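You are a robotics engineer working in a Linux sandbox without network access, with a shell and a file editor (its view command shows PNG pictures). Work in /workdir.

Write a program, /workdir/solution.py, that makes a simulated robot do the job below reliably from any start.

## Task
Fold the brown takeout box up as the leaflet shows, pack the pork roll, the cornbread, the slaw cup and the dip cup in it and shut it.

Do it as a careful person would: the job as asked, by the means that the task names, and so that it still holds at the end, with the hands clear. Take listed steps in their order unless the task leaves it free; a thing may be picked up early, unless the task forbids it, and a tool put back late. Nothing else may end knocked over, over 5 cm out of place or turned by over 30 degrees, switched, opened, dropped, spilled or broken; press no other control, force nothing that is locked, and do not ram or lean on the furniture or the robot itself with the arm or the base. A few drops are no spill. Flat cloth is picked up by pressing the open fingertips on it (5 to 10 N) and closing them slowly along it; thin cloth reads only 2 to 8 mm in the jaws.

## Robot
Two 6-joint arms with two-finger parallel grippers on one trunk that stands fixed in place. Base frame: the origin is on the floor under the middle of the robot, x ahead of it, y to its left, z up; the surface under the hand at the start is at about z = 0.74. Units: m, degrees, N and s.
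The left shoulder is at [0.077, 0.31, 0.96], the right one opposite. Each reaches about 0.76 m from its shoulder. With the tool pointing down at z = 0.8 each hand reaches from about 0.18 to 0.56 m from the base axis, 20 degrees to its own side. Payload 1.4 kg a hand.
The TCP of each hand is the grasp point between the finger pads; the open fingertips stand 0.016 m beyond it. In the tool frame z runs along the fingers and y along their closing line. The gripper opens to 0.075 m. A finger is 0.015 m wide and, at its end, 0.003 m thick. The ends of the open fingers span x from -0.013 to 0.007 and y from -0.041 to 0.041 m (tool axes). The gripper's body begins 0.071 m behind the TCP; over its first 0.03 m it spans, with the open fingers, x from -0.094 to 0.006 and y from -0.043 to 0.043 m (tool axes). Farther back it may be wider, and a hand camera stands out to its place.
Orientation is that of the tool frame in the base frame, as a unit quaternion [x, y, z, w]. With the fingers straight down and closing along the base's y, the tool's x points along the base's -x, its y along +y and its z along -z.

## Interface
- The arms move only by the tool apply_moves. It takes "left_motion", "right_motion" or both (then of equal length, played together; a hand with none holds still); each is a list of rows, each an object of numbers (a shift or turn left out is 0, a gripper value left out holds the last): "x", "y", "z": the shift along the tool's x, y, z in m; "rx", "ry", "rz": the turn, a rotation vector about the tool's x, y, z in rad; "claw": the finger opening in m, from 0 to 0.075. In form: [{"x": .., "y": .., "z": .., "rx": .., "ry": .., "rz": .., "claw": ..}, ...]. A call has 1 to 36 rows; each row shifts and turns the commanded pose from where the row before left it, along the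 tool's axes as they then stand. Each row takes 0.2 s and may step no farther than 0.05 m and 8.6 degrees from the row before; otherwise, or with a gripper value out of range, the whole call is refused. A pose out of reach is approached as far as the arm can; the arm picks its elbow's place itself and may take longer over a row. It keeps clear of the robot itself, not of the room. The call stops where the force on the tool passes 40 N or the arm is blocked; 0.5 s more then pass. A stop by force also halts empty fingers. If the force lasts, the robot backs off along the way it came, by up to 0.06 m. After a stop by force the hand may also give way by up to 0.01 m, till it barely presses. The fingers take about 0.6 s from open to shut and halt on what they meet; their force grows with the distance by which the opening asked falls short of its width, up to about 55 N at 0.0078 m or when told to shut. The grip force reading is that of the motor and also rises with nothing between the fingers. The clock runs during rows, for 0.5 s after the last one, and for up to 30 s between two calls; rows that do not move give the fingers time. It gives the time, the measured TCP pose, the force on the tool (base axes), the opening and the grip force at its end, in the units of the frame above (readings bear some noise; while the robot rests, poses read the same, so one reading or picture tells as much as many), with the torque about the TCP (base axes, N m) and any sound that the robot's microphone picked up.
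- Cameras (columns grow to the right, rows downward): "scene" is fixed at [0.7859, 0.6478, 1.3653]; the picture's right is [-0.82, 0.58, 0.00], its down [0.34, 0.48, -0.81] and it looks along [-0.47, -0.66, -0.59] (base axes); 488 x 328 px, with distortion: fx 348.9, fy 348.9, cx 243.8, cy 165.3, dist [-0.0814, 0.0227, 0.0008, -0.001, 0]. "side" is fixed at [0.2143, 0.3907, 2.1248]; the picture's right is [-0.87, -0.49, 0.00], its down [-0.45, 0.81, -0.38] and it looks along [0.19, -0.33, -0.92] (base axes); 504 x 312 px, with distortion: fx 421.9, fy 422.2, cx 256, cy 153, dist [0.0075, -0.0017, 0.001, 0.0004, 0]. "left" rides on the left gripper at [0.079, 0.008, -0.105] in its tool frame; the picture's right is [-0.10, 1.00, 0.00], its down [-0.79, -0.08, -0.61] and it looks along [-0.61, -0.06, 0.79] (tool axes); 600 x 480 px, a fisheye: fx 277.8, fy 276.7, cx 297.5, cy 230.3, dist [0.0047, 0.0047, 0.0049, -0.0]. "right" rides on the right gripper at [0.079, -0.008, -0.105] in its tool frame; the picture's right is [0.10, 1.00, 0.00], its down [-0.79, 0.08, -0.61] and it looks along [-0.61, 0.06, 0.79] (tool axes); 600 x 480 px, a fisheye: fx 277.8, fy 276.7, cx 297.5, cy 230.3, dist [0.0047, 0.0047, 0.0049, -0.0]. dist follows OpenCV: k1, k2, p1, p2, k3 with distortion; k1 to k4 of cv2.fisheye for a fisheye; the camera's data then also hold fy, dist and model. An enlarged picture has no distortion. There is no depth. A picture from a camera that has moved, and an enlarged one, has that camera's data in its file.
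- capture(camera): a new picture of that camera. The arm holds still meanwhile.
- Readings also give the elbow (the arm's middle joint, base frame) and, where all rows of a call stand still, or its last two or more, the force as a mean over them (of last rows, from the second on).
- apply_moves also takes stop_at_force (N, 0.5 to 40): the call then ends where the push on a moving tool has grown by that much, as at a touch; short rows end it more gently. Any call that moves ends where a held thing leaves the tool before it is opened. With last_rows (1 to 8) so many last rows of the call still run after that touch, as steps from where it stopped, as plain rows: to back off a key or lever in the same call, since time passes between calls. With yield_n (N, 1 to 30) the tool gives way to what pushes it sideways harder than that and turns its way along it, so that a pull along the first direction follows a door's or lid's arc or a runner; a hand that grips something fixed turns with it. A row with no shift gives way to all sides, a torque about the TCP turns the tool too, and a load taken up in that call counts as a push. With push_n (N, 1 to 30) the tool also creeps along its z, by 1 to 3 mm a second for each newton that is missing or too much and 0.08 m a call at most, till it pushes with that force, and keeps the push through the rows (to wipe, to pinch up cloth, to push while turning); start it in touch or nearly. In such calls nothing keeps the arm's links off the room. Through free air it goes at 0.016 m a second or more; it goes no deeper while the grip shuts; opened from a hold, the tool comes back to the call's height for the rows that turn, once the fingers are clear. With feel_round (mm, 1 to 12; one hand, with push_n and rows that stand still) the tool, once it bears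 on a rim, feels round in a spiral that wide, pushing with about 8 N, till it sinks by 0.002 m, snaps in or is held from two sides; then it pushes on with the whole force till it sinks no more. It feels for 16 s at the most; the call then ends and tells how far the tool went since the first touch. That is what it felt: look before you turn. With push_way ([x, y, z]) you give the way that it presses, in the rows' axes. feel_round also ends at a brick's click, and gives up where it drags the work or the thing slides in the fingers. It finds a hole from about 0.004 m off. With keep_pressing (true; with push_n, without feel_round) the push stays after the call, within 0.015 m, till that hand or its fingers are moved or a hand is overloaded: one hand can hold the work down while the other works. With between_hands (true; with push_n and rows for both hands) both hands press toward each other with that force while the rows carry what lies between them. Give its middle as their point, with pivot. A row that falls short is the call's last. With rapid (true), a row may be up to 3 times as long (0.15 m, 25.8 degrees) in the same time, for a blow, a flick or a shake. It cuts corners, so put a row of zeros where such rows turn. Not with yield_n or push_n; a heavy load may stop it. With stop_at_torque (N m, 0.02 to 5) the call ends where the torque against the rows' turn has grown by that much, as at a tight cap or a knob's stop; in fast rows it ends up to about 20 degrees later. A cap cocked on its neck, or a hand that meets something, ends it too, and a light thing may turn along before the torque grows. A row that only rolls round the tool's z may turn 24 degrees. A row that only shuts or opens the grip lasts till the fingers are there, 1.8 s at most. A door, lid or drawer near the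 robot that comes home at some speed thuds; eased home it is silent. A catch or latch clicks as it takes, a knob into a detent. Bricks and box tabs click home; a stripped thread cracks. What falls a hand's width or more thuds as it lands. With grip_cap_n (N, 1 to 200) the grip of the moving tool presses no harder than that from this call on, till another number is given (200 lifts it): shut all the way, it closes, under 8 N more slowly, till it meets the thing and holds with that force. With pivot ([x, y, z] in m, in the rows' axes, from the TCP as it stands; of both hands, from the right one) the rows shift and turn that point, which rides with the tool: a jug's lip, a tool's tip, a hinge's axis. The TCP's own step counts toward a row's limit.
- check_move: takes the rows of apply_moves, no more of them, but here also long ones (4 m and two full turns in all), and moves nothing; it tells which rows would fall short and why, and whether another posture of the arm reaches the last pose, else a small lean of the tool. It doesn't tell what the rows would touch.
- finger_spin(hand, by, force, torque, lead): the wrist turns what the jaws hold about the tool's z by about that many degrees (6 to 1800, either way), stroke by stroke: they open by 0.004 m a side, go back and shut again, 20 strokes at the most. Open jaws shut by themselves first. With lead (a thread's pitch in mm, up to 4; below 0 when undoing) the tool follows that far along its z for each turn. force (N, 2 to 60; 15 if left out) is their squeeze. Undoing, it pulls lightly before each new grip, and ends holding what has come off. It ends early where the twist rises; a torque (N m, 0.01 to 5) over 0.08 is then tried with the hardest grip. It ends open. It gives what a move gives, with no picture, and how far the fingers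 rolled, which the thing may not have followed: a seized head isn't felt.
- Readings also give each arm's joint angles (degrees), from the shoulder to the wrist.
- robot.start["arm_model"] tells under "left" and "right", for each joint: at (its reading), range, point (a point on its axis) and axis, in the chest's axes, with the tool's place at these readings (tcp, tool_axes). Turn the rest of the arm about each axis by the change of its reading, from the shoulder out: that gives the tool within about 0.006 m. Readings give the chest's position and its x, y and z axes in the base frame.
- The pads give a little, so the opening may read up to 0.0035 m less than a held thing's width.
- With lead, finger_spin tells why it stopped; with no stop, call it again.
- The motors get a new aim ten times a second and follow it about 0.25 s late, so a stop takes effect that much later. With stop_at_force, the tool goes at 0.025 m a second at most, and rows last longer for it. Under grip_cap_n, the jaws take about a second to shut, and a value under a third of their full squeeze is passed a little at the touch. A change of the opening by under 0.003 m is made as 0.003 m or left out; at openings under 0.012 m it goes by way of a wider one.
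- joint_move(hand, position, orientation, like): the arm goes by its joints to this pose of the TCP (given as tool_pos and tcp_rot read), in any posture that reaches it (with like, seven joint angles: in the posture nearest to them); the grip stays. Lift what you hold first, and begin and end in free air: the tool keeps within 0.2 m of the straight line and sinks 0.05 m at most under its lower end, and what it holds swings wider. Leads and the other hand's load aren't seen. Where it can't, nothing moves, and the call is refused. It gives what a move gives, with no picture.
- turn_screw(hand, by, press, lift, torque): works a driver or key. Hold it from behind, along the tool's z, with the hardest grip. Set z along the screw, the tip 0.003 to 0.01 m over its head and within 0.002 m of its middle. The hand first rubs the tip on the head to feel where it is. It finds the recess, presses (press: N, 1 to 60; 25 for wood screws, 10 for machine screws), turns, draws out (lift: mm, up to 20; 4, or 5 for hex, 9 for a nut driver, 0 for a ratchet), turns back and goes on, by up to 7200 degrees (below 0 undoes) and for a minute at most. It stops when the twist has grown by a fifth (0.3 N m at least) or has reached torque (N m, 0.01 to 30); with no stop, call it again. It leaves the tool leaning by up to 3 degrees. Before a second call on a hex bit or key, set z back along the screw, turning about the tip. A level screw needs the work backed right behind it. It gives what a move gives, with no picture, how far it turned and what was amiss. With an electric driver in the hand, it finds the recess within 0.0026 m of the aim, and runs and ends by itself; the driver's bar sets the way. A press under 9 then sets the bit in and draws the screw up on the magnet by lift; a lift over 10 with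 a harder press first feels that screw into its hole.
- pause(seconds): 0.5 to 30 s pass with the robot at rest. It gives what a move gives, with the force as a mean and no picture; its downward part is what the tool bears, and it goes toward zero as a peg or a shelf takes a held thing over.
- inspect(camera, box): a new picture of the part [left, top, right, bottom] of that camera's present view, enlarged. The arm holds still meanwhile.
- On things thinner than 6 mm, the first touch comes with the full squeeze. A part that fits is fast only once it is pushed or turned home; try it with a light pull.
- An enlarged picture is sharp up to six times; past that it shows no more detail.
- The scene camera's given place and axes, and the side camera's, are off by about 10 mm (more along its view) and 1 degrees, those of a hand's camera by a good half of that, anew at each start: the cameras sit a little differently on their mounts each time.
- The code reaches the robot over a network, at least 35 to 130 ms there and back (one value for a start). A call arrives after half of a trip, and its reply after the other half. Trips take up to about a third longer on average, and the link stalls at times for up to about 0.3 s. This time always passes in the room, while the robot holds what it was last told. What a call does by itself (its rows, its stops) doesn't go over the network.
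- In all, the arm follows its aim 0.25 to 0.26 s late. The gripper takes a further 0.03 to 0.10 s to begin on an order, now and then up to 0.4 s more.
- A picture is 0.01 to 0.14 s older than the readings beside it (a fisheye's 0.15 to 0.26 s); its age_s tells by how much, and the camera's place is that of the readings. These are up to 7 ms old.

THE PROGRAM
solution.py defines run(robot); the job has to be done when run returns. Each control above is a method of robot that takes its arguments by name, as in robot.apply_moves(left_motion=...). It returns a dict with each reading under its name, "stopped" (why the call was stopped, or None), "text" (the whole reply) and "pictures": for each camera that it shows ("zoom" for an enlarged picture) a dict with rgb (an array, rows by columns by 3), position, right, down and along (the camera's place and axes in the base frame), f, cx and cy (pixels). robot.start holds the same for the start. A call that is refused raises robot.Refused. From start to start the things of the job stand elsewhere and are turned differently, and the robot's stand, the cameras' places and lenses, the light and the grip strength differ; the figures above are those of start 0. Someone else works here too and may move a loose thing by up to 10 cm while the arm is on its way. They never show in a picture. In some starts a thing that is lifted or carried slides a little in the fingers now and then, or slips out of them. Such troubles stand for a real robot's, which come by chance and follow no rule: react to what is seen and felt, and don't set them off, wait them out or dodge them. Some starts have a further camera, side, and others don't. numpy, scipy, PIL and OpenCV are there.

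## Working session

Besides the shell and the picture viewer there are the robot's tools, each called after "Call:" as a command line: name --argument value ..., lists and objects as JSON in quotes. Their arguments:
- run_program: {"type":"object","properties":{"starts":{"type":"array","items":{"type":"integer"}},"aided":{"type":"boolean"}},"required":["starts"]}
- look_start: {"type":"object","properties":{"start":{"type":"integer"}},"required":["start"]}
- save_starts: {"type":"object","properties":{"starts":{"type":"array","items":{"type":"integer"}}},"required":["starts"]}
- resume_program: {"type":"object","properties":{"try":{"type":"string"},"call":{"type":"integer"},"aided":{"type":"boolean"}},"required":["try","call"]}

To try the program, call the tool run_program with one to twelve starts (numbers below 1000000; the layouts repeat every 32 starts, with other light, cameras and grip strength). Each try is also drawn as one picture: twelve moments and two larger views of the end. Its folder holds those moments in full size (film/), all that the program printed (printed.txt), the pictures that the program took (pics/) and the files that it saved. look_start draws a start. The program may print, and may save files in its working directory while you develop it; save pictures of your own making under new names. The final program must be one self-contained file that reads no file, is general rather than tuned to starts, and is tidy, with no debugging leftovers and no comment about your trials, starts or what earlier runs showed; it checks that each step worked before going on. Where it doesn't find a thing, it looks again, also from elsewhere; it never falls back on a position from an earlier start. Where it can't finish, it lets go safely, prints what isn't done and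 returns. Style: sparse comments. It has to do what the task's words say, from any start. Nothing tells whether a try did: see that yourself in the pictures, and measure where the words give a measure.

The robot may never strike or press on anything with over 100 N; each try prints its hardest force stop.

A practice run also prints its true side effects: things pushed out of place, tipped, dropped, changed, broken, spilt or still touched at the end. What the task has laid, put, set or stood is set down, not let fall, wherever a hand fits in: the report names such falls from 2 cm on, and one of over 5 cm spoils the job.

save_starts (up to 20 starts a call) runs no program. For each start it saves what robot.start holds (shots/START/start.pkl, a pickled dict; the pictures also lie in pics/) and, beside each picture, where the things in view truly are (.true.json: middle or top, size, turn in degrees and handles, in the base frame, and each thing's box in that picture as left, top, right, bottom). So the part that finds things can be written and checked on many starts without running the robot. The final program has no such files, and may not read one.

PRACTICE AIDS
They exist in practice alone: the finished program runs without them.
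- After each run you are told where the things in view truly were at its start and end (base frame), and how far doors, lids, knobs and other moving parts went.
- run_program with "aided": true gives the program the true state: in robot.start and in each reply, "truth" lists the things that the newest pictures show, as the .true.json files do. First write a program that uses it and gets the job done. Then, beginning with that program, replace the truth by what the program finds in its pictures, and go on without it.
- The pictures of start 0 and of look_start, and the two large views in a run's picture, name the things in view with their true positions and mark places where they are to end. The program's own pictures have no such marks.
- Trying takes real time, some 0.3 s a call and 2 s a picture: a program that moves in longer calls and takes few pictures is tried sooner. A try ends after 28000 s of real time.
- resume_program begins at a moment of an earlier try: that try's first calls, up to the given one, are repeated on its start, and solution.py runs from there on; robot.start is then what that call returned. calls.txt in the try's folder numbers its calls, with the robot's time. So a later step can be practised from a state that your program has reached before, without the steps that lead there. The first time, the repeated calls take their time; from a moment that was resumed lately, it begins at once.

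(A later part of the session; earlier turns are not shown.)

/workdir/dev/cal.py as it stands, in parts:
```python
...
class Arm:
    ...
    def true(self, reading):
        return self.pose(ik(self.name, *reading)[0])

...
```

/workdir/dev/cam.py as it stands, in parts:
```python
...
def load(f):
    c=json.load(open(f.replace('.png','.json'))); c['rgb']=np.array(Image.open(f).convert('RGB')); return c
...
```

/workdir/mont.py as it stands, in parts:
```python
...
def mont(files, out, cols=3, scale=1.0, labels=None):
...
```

```bash
cd /workdir && cat dev/food.py && ls shots/0 shots/0/pics 2>/dev/null && cat lay.py | head -40
```

```text
FOODS = {'pork roll': (0.125, 0.052, 0.038), 'cornbread': (0.052, 0.052, 0.034), 'slaw cup': (0.056, 0.056, 0.04), 'dip cup': (0.05, 0.05, 0.032)}
SQUEEZE = {'pork roll': 12, 'cornbread': 4, 'slaw cup': 6, 'dip cup': 6}


class Food:
    def __init__(self, name, x, y, yaw, floor=TABLE):
        self.name, self.size, self.round = name, vec(*FOODS[name]), 'cup' in name
        self.c, self.yaw = vec(x, y, floor), yaw

    def slabs(self):
        middle, half = self.c + UP * self.size[2] / 2, self.size / 2
        if self.round:
            return [(middle, rz(a), half * [0.98, 0.55, 1]) for a in (0, 60, 120)]
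        return [(middle, rz(self.yaw), half)]

    def turns(self):
        """Turns after which it looks the same."""
        return np.arange(0, 360, 15 if self.round else 180 if self.size[0] > 0.1 else 90)

    def grips(self):
        """Fingertip places and tool axes in the thing's own frame, and their drawbacks."""
        long = self.size[0] > 0.1
        grid = np.meshgrid(self.turns(), np.arange(-30, 56, 7.0), (0, -12, 12, -24, 24) if long else (0,), (0, -0.02, 0.02, -0.04, 0.04) if long else (0,))
        turn, pitch, side, along = (a.ravel() for a in grid)
        Rs = rz(turn) @ rx(side) @ ry(-pitch) @ frame(-UP, vec(-1, 0, 0))
        low = 0.008 + lowest(Rs, self.size[1] + 0.012)
        depth = np.clip(self.size[2] * 0.55 - low, 0.004, 0.01)
        tips = np.multiply.outer(along, vec(1, 0, 0)) + Rs[..., 2] * [1, 1, 0] * depth[:, None] + UP * np.maximum(low, self.size[2] * 0.3)[:, None]
        return tips, Rs, np.abs(pitch) / 250 + np.abs(side) / 80 + np.abs(along) * 8


def plan_carry(arm, food, goals, box, things, high):
    """The best grip with which this hand can take the thing to one of the goals: merit, grip, goal and turn."""
    tips, Rs, flaw = food.grips()
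    wide, loose = min(WIDE, food.size[1] + 0.022), food.size[1] + 0.009
    P, Q = food.c + tips @ rz(food.yaw).T, rz(food.yaw) @ Rs
    take = rate(arm, [(P + UP * z, Q, ZERO, box, (), wide) for z in (0, 0.025, high)], things) - flaw
    best = -np.inf, None, None, None
    for i in np.argsort(-take)[:14]:
        if take[i] < max(best[0], 0.05):
            break
        ends = [(goal, goal.yaw + turn) for goal in goals for turn in goal.turns()]
        places, yaws = np.array([goal.c for goal, _ in ends]), np.array([yaw for _, yaw in ends])
        P1, Q1 = places + rz(yaws) @ tips[i], rz(yaws) @ Rs[i]
        q0, q1 = arm.joints(P[i], Q[i]), arm.joints(P1, Q1)
        rough = q1[:, 0] - q0[0] - (q1[:, 5] - q0[5])
        turn = rough + wrap(yaws - food.yaw - rough)
        moments = [(P1 + UP * z, Q1, ZERO, box, (), loose) for z in (0, 0.025, high)]
        moments += [(P[i] + (P1 - P[i]) * f + UP * high, rz(turn * f) @ Q[i], ZERO, box, (), loose) for f in (0.25, 0.5, 0.75)]
        score = np.minimum(take[i], rate(arm, moments, things) * 1.5 - flaw[i]) - np.abs(turn) / 1500
        k = np.argmax(score)
        if score[k] > best[0]:
            best = score[k], (tips[i], Rs[i]), ends[k][0], turn[k]
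    return best


def carry(H, arm, food, grip, goal, turn, high):
    tip, R = food.c + rz(food.yaw) @ grip[0], rz(food.yaw) @ grip[1]
    end, R1 = goal.c + rz(food.yaw + turn) @ grip[0], rz(turn) @ R
    H.travel(arm, tip + UP * high, R, min(WIDE, food.size[1] + 0.022))
    arm.go(tip + UP * 0.035)
    arm.settle(2)
    H.robot.capture(camera=arm.name)
    arm.go(tip, step=0.015)
    arm.settle(1)
    arm.grip(0, SQUEEZE[food.name], hold=1)
    say = lambda s: log('  ', s, 'w %.1f' % (arm.width * 1000), arm.last[arm.name + '_finger_force'], 'err', (arm.pos - arm.goal[0]) * 1000, arm.force, [(np.array(t['centre']) * 1000, t['yaw'], t['tilt']) for t in arm.last.get('truth', []) if t['name'] == food.name])
    say('shut')
    arm.go(tip + UP * high, step=0.02)
    say('up')
    arm.path([(tip + (end - tip) * f + UP * high, rz(turn * f) @ R) for f in np.linspace(0, 1, 7)[1:]], step=0.035)
    arm.settle(2)
    say('over')
    H.robot.capture(camera=arm.name)
    arm.go(end + UP * 0.006, step=0.02)
    arm.settle(1)
    arm.go(end - UP * 0.003, step=0.005)
    say('down')
    arm.grip(arm.width + 0.009, hold=1)
    arm.go(end + UP * high, step=0.02)
    say('free')
    food.c, food.yaw = goal.c, food.yaw + turn
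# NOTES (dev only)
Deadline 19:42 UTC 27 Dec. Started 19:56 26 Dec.
shots/0:
pics
start.pkl

shots/0/pics:
000_left.json
000_left.png
000_left.true.json
000_right.json
000_right.png
000_right.true.json
000_scene.json
000_scene.png
000_scene.true.json
000_side.json
000_side.png
000_side.true.json
import json,glob,pickle,numpy as np,cv2
exec(open('dev/core.py').read())
HALF=np.array([(0,-202),(95.9,-202),(99,-145.5),(142.3,-147.7),(152.5,-128),(154.4,88.8),(152.5,128),(142.3,147.7),(97.2,150.7),(124,169),(141.5,200.4),(141.5,293.3),(97.2,310.2),(80,362),(0,362)])/1000
OUT=np.r_[HALF,HALF[-2:0:-1]*[-1,1]]
def things(n):
    o={}
    for f in glob.glob(f'shots/{n}/pics/*.true.json')+glob.glob(f'shots/{n}/*.true.json'):
        d=json.load(open(f)); d=d if isinstance(d,list) else d.get('things',d)
        for t in d: o.setdefault(t['name'],t)
    return o
if __name__=='__main__':
    import sys; sys.path.insert(0,'dev'); import cam
    tiles=[]
    for n in range(31):
        o=things(n); b=o['brown takeout box']; c=np.array(b['centre'][:2]); yaw=b['yaw']%360
        print(n,c,yaw,[(k[:4],(np.round((np.array(o[k]['centre'][:2])-c)@rz(yaw)[:2,:2]*100).astype(int)).tolist()) for k in ('pork roll','cornbread','slaw cup','dip cup') if k in o])
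        cm=cam.load(glob.glob(f'shots/{n}/pics/*side.png')[0]); res=0.004
        im=cam.ortho(cm,(0,0),180,(-0.95,0.05),(-0.7,0.7),res,0.74).copy()
        px=lambda p:(int((0.7-p[1])/res),int((0.95-p[0])/res))
        cv2.polylines(im,[np.array([px(c+rz(yaw)[:2,:2]@p) for p in OUT])],True,(255,255,0),1)
        for s in (1,-1): cv2.circle(im,px((0.06,0.3*s)),4,(255,0,0),-1)
        tiles.append(im)
    from mont import mont
    mont(tiles[:30],'m2.png',6,1.0,[str(i) for i in range(30)])
```

View /workdir/m2.png

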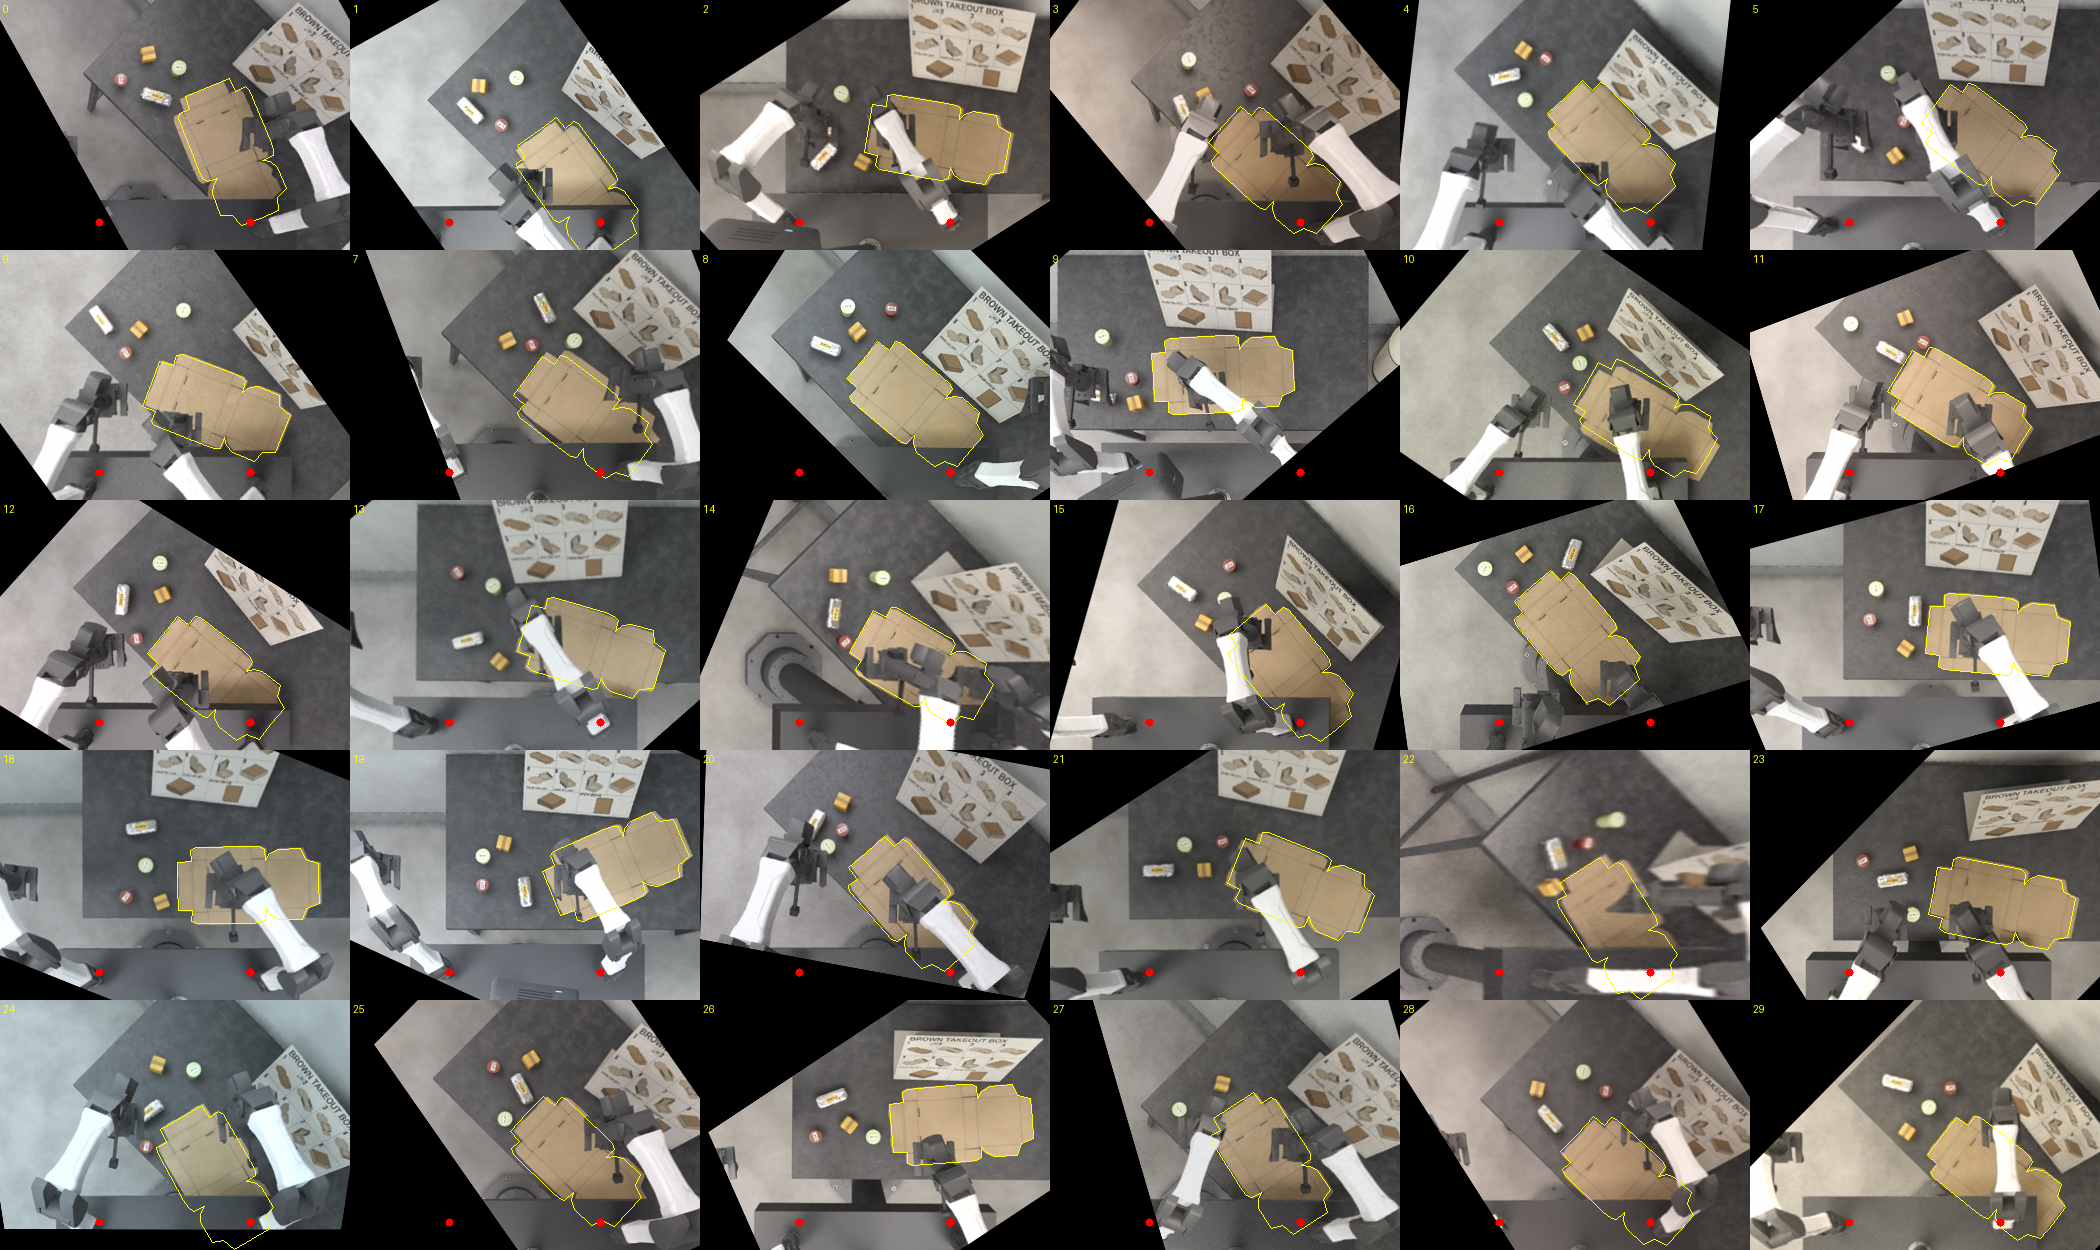

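```bash
cd /workdir && cat mont.py | head -20; python3 - <<'E'
import glob,cv2
from mont import mont
ims=[cv2.imread(f'shots/{n}/pics/000_scene.png')[...,::-1] for n in range(30)]
mont(ims,'m.png',6,0.7,[str(i) for i in range(30)])
E
python3 - <<'E'
import pickle
d=pickle.load(open('/workdir/shots/3/start.pkl','rb'))
print(d.keys()); print({k:v for k,v in d['pictures']['scene'].items() if k!='rgb'})
import json
print(json.load(open('/workdir/shots/3/pics/000_side.true.json')))
E
```

```text
import sys, numpy as np
from PIL import Image, ImageDraw
def mont(files, out, cols=3, scale=1.0, labels=None):
    ims=[Image.open(f).convert('RGB') if isinstance(f,str) else Image.fromarray(f) for f in files]
    ims=[i.resize((int(i.width*scale),int(i.height*scale)),Image.LANCZOS) for i in ims]
    w=max(i.width for i in ims); h=max(i.height for i in ims)
    rows=(len(ims)+cols-1)//cols
    M=Image.new('RGB',(w*cols,h*rows))
    for k,i in enumerate(ims):
        d=ImageDraw.Draw(i); d.text((3,3), labels[k] if labels else (files[k][-34:] if isinstance(files[k],str) else str(k)), fill=(255,255,0))
        M.paste(i,((k%cols)*w,(k//cols)*h))
    M.save(out)
if __name__=='__main__':
    mont(sys.argv[4:], sys.argv[1], int(sys.argv[2]), float(sys.argv[3]))
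dict_keys(['stopped', 'text', 't', 'left_tool_pos', 'left_tcp_rot', 'left_wrist_force', 'left_wrist_torque', 'left_gripper_width', 'left_finger_force', 'left_joint angles', 'left_elbow', 'right_tool_pos', 'right_tcp_rot', 'right_wrist_force', 'right_wrist_torque', 'right_gripper_width', 'right_finger_force', 'right_joint angles', 'right_elbow', 'chest position', 'chest axes', 'pictures', 'arm_model'])
{'position': array([ 0.9475, -0.0925,  1.6361]), 'right': array([0.0785, 0.9969, 0.    ]), 'down': array([ 0.8136, -0.064 , -0.5779]), 'along': array([-0.5761,  0.0453, -0.8161]), 'f': 358.4, 'cx': 243.8, 'cy': 165.3, 'fy': 358.4, 'dist': array([-0.0814,  0.0227,  0.0008, -0.001 ,  0.    ]), 'model': 'radial', 'age_s': 0.105}
{'time_s': 0.0, 'things': [{'name': 'brown takeout box', 'centre': [0.316, -0.149, 0.741], 'size': [0.203, 0.183, 0.003], 'yaw': 138.0, 'tilt': 0, 'foot_top_z': [0.74, 0.743], 'box': [280, 120, 347, 188]}, {'name': 'pork roll', 'centre': [0.512, 0.174, 0.759], 'size': [0.125, 0.052, 0.038], 'yaw': -158.0, 'tilt': 0, 'foot_top_z': [0.74, 0.778], 'box': [176, 175, 209, 201]}, {'name': 'brown takeout box inside', 'top': [0.315, -0.15, 0.743], 'size': [0.176, 0.146], 'yaw': 138.0}, {'name': 'cornbread', 'centre': [0.569, 0.091, 0.757], 'size': [0.052, 0.052, 0.034], 'yaw': -64.0, 'tilt': 0, 'foot_top_z': [0.74, 0.774], 'box': [192, 146, 210, 166]}, {'name': 'slaw cup', 'centre': [0.705, 0.152, 0.76], 'size': [0.056, 0.056, 0.04], 'yaw': -165.0, 'tilt': 0, 'foot_top_z': [0.74, 0.78], 'box': [148, 134, 166, 153]}, {'name': 'dip cup', 'centre': [0.59, -0.09, 0.756], 'size': [0.05, 0.05, 0.032], 'yaw': -138.0, 'tilt': 0, 'foot_top_z': [0.74, 0.772], 'box': [227, 104, 243, 120]}, {'name': 'brown takeout box front wall', 'centre': [0.395, -0.061, 0.741], 'moves':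 'turns', 'axis': [0.74, -0.67, 0.0], 'pivot': [0.377, -0.081, 0.741], 'now': -0.0, 'shut_open': [90.0, 0.0], 'box': [263, 128, 289, 191]}, {'name': 'brown takeout box right side', 'centre': [0.221, -0.063, 0.741], 'moves': 'turns', 'axis': [0.67, 0.74, 0.0], 'pivot': [0.24, -0.08, 0.741], 'now': 0.0, 'shut_open': [90.0, 0.0], 'box': [289, 180, 348, 204]}, {'name': 'brown takeout box wall top', 'centre': [0.415, -0.039, 0.741], 'moves': 'turns', 'axis': [0.74, -0.67, 0.0], 'pivot': [0.413, -0.041, 0.741], 'now': -0.0, 'shut_open': [90.0, 0.0], 'box': [261, 129, 271, 189]}, {'name': 'brown takeout box right front ear', 'centre': [0.3, 0.025, 0.741], 'handles': [[0.318, 0.038, 0.741]], 'moves': 'turns', 'axis': [0.74, -0.67, 0.0], 'pivot': [0.279, 0.003, 0.741], 'now': -0.0, 'shut_open': [90.0, 0.0], 'box': [271, 188, 293, 205]}, {'name': 'brown takeout box inner wall', 'centre': [0.435, -0.017, 0.741], 'handles': [[0.447, -0.003, 0.741]], 'moves': 'turns', 'axis': [0.74, -0.67, 0.0], 'pivot': [0.417, -0.036, 0.741], 'now': -0.0, 'shut_open': [90.0, 0.0], 'box': [246, 130, 270, 190]}, {'name': 'brown takeout box back wall', 'centre': [0.236, -0.236, 0.741], 'moves': 'turns', 'axis': [-0.74, 0.67, 0.0], 'pivot': [0.254, -0.216, 0.741], 'now': -0.0, 'shut_open': [90.0, 0.0], 'box': [334, 118, 362, 180]}, {'name': 'brown takeout box left side', 'centre': [0.411, -0.234, 0.741], 'moves': 'turns', 'axis': [-0.67, -0.74, 0.0], 'pivot': [0.391, -0.217, 0.741], 'now': 0.0, 'shut_open': [90.0, 0.0]}, {'name': 'brown takeout box left front ear', 'centre': [0.49, -0.147, 0.741], 'handles': [[0.497, -0.123, 0.741]], 'moves': 'turns', 'axis': [0.74, -0.67, 0.0], 'pivot': [0.47, -0.169, 0.741], 'now': -0.0, 'shut_open': [90.0, 0.0], 'box': [260, 112, 279, 129]}, {'name': 'brown takeout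 box right back ear', 'centre': [0.142, -0.15, 0.741], 'handles': [[0.13, -0.17, 0.741]], 'moves': 'turns', 'axis': [-0.74, 0.67, 0.0], 'pivot': [0.161, -0.128, 0.741], 'now': 0.0, 'shut_open': [90.0, 0.0], 'box': [347, 180, 355, 188]}, {'name': 'brown takeout box left back ear', 'centre': [0.332, -0.322, 0.741], 'handles': [[0.309, -0.331, 0.741]], 'moves': 'turns', 'axis': [-0.74, 0.67, 0.0], 'pivot': [0.352, -0.3, 0.741], 'now': 0.0, 'shut_open': [90.0, 0.0], 'box': [330, 105, 351, 120]}]}
```

View /workdir/m.png

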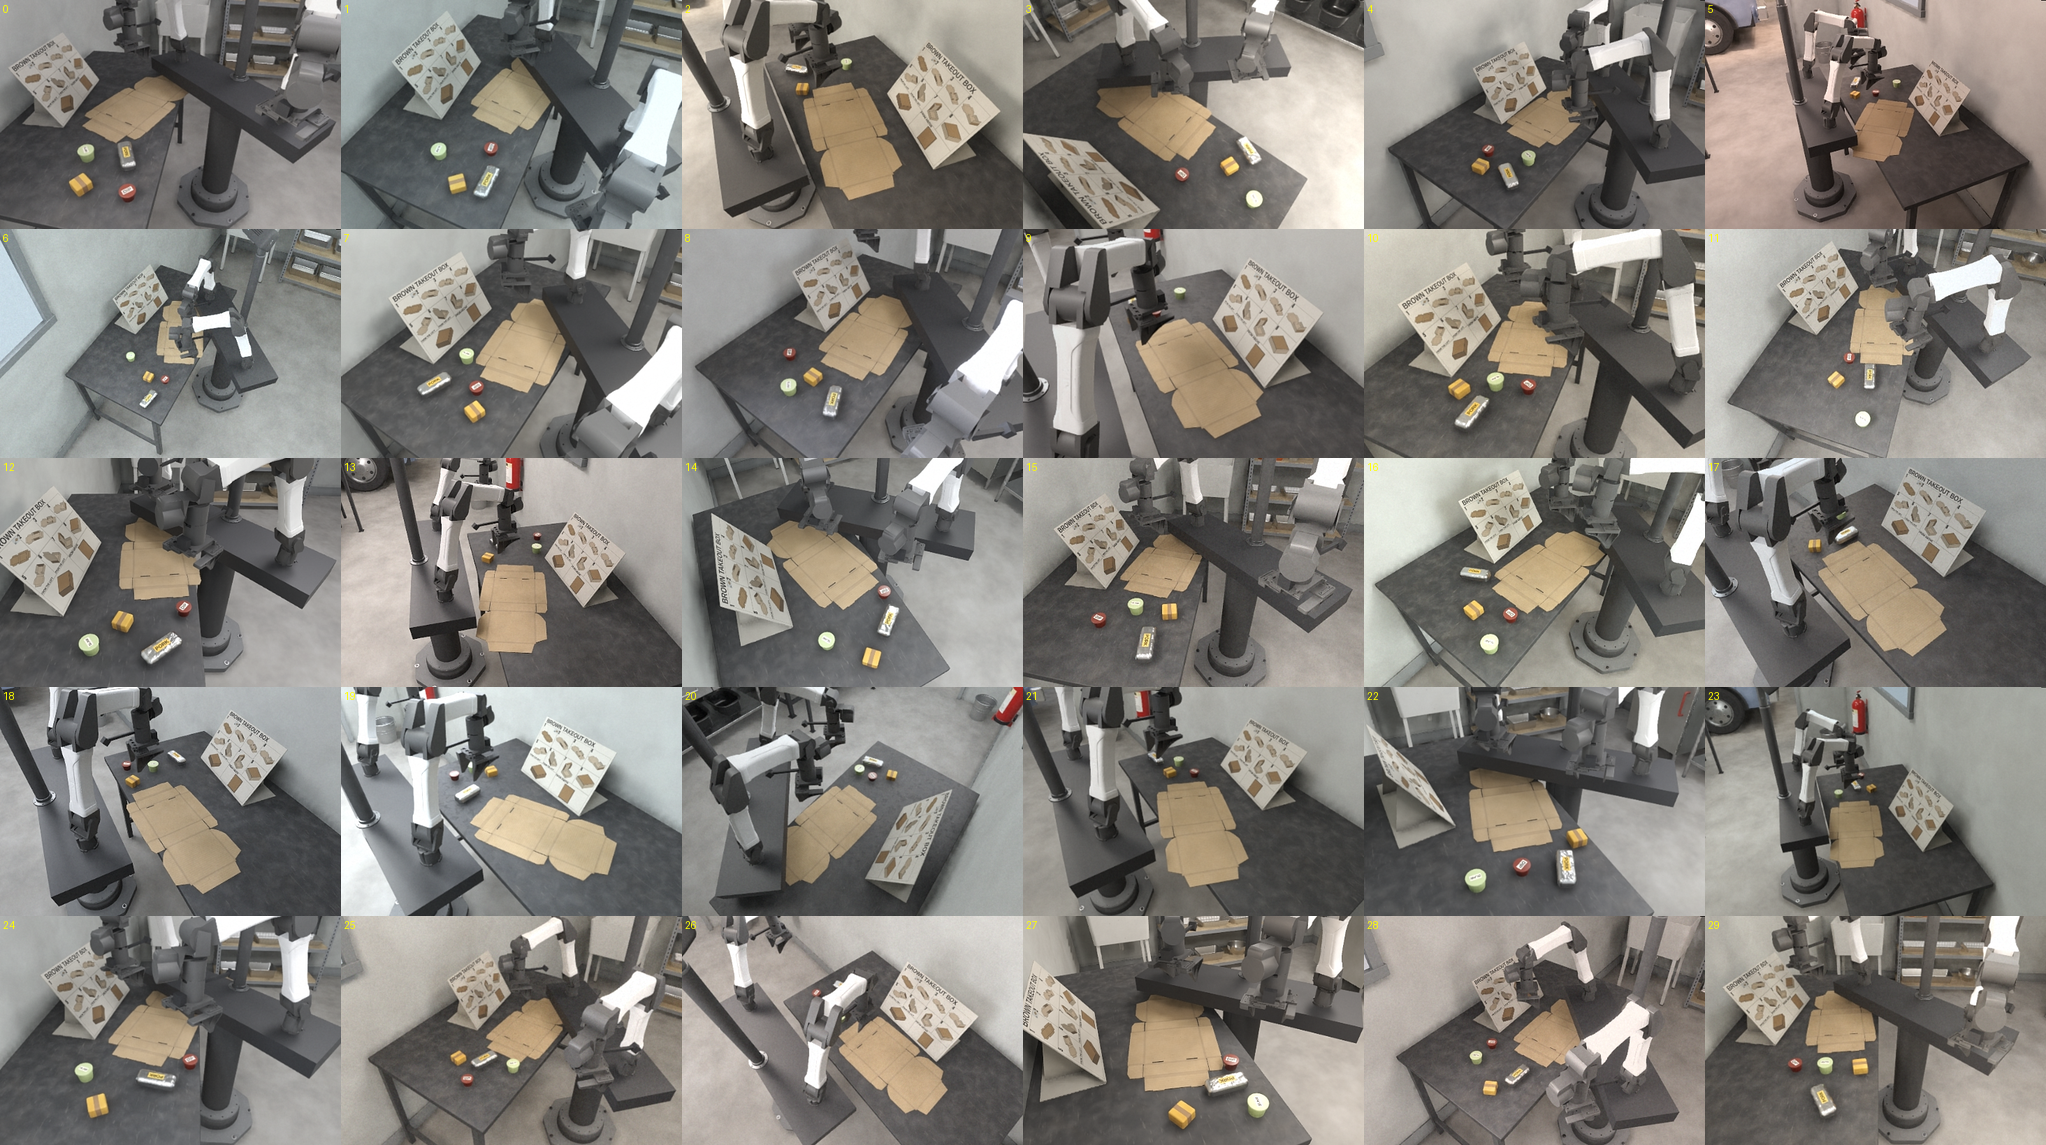

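```bash
cd /workdir && python3 - <<'E'
import glob,cv2,pickle,numpy as np
from mont import mont
ims=[cv2.imread(f'shots/{n}/pics/000_{c}.png')[...,::-1] for n in range(15) for c in ('left','right')]
mont(ims,'m.png',6,0.55,[str(i//2) for i in range(30)])
for n in range(31):
    d=pickle.load(open(f'shots/{n}/start.pkl','rb'))
    print(n,d['left_tool_pos'],d['right_tool_pos'],list(d['pictures']), d['pictures']['side']['position'] if 'side' in d['pictures'] else '')
E
```

```text
0 [0.2727, 0.4456, 1.0002] [0.3335, -0.2101, 0.9791] ['scene', 'right', 'left', 'side'] [0.2143 0.3907 2.1248]
1 [0.3304, 0.5178, 0.9533] [0.2566, -0.0922, 1.012] ['scene', 'right', 'left', 'side'] [ 0.4555 -0.2225  1.8859]
2 [0.311, 0.1214, 0.9519] [0.3069, -0.1312, 0.952] ['scene', 'right', 'left', 'side'] [ 0.0209 -0.3552  2.0918]
3 [0.2965, 0.1541, 0.9788] [0.3164, -0.1037, 0.9521] ['scene', 'right', 'left', 'side'] [0.2307 0.2141 1.7944]
4 [0.3259, 0.2254, 0.9513] [0.2683, -0.0536, 1.0037] ['scene', 'right', 'left', 'side'] [ 0.4882 -0.0588  1.8263]
5 [0.3065, 0.1323, 0.9908] [0.3148, -0.1114, 0.9527] ['scene', 'right', 'left', 'side'] [ 0.1333 -0.3228  1.7753]
6 [0.3589, 0.1681, 0.9517] [0.2678, -0.057, 0.9513] ['scene', 'right', 'left', 'side'] [ 0.5737 -0.1986  1.8753]
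7 [0.3643, 0.4665, 0.9533] [0.3121, -0.2362, 0.9909] ['scene', 'right', 'left', 'side'] [0.2254 0.3369 2.187 ]
8 [0.3251, 0.5253, 0.952] [0.2632, -0.461, 1.0139] ['scene', 'right', 'left', 'side'] [0.1484 0.1525 1.8414]
9 [0.274, 0.3694, 0.9974] [0.2742, 0.0014, 0.9523] ['scene', 'right', 'left', 'side'] [ 0.0167 -0.2421  2.0922]
10 [0.3241, 0.0911, 0.9519] [0.3206, -0.23, 0.9902] ['scene', 'right', 'left', 'side'] [ 0.5205 -0.3019  2.1996]
11 [0.3541, 0.1732, 0.9516] [0.3115, -0.1161, 0.9852] ['scene', 'right', 'left', 'side'] [0.56   0.0051 1.8357]
12 [0.36, 0.1619, 0.9519] [0.2582, -0.0934, 1.0069] ['scene', 'right', 'left', 'side'] [ 0.5436 -0.2066  1.7865]
13 [0.3208, 0.5296, 0.9521] [0.3123, -0.1168, 0.952] ['scene', 'right', 'left', 'side'] [ 0.1397 -0.2464  1.8693]
14 [0.3559, 0.1703, 0.9511] [0.3045, -0.1284, 0.9523] ['scene', 'right', 'left', 'side'] [0.8029 1.0659 2.127 ]
15 [0.2861, 0.431, 0.9996] [0.3388, -0.2008, 0.9514] ['scene', 'right', 'left', 'side'] [ 0.2617 -0.5575  2.1208]
16 [0.2806, 0.178, 1.0016] [0.3227, -0.0798, 0.9518] ['scene', 'right', 'left', 'side'] [0.7248 0.18   1.743 ]
17 [0.3374, 0.5119, 0.9534] [0.2917, -0.1564, 0.995] ['scene', 'right', 'left', 'side'] [ 0.1799 -0.0529  1.9093]
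18 [0.3366, 0.5122, 0.9525] [0.3078, -0.1289, 0.9878] ['scene', 'right', 'left', 'side'] [0.2418 0.0871 1.9071]
19 [0.3528, 0.484, 0.9505] [0.3025, -0.1423, 0.9899] ['scene', 'right', 'left', 'side'] [0.0608 0.0139 2.3006]
20 [0.3776, 0.2136, 0.9513] [0.2574, -0.0881, 0.9942] ['scene', 'right', 'left', 'side'] [0.2613 0.0068 1.7915]
21 [0.2738, 0.4462, 1.0054] [0.3057, -0.1338, 1.0133] ['scene', 'right', 'left', 'side'] [ 0.2604 -0.1257  1.8904]
22 [0.3081, 0.1317, 0.9521] [0.2928, -0.1618, 0.9772] ['scene', 'right', 'left', 'side'] [0.3595 1.7848 2.0427]
23 [0.3096, 0.1291, 0.9519] [0.3124, -0.1146, 0.9519] ['scene', 'right', 'left', 'side'] [0.637  0.0447 1.7714]
24 [0.3596, 0.1656, 0.9523] [0.3491, -0.1852, 0.9516] ['scene', 'right', 'left', 'side'] [ 2.2720e-01 -1.8000e-03  1.8087e+00]
25 [0.2731, 0.4505, 1.0095] [0.3411, -0.1979, 0.9511] ['scene', 'right', 'left', 'side'] [0.2962 0.1345 1.8307]
26 [0.3478, 0.4965, 0.9535] [0.3602, -0.1632, 0.9515] ['scene', 'right', 'left', 'side'] [0.7104 0.0898 1.9102]
27 [0.3571, 0.1649, 0.9518] [0.3123, -0.1144, 0.9921] ['scene', 'right', 'left', 'side'] [0.2893 0.3512 2.0479]
28 [0.2792, 0.4379, 0.9722] [0.354, -0.1747, 0.952] ['scene', 'right', 'left', 'side'] [0.1976 0.1718 2.1757]
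29 [0.2939, 0.4144, 0.9542] [0.3392, -0.2918, 0.9866] ['scene', 'right', 'left', 'side'] [ 0.2202 -0.2322  2.234 ]
30 [0.2618, 0.4628, 1.009] [0.3051, -0.1254, 1.0037] ['scene', 'right', 'left', 'side'] [ 0.199  -0.2282  1.8368]
```

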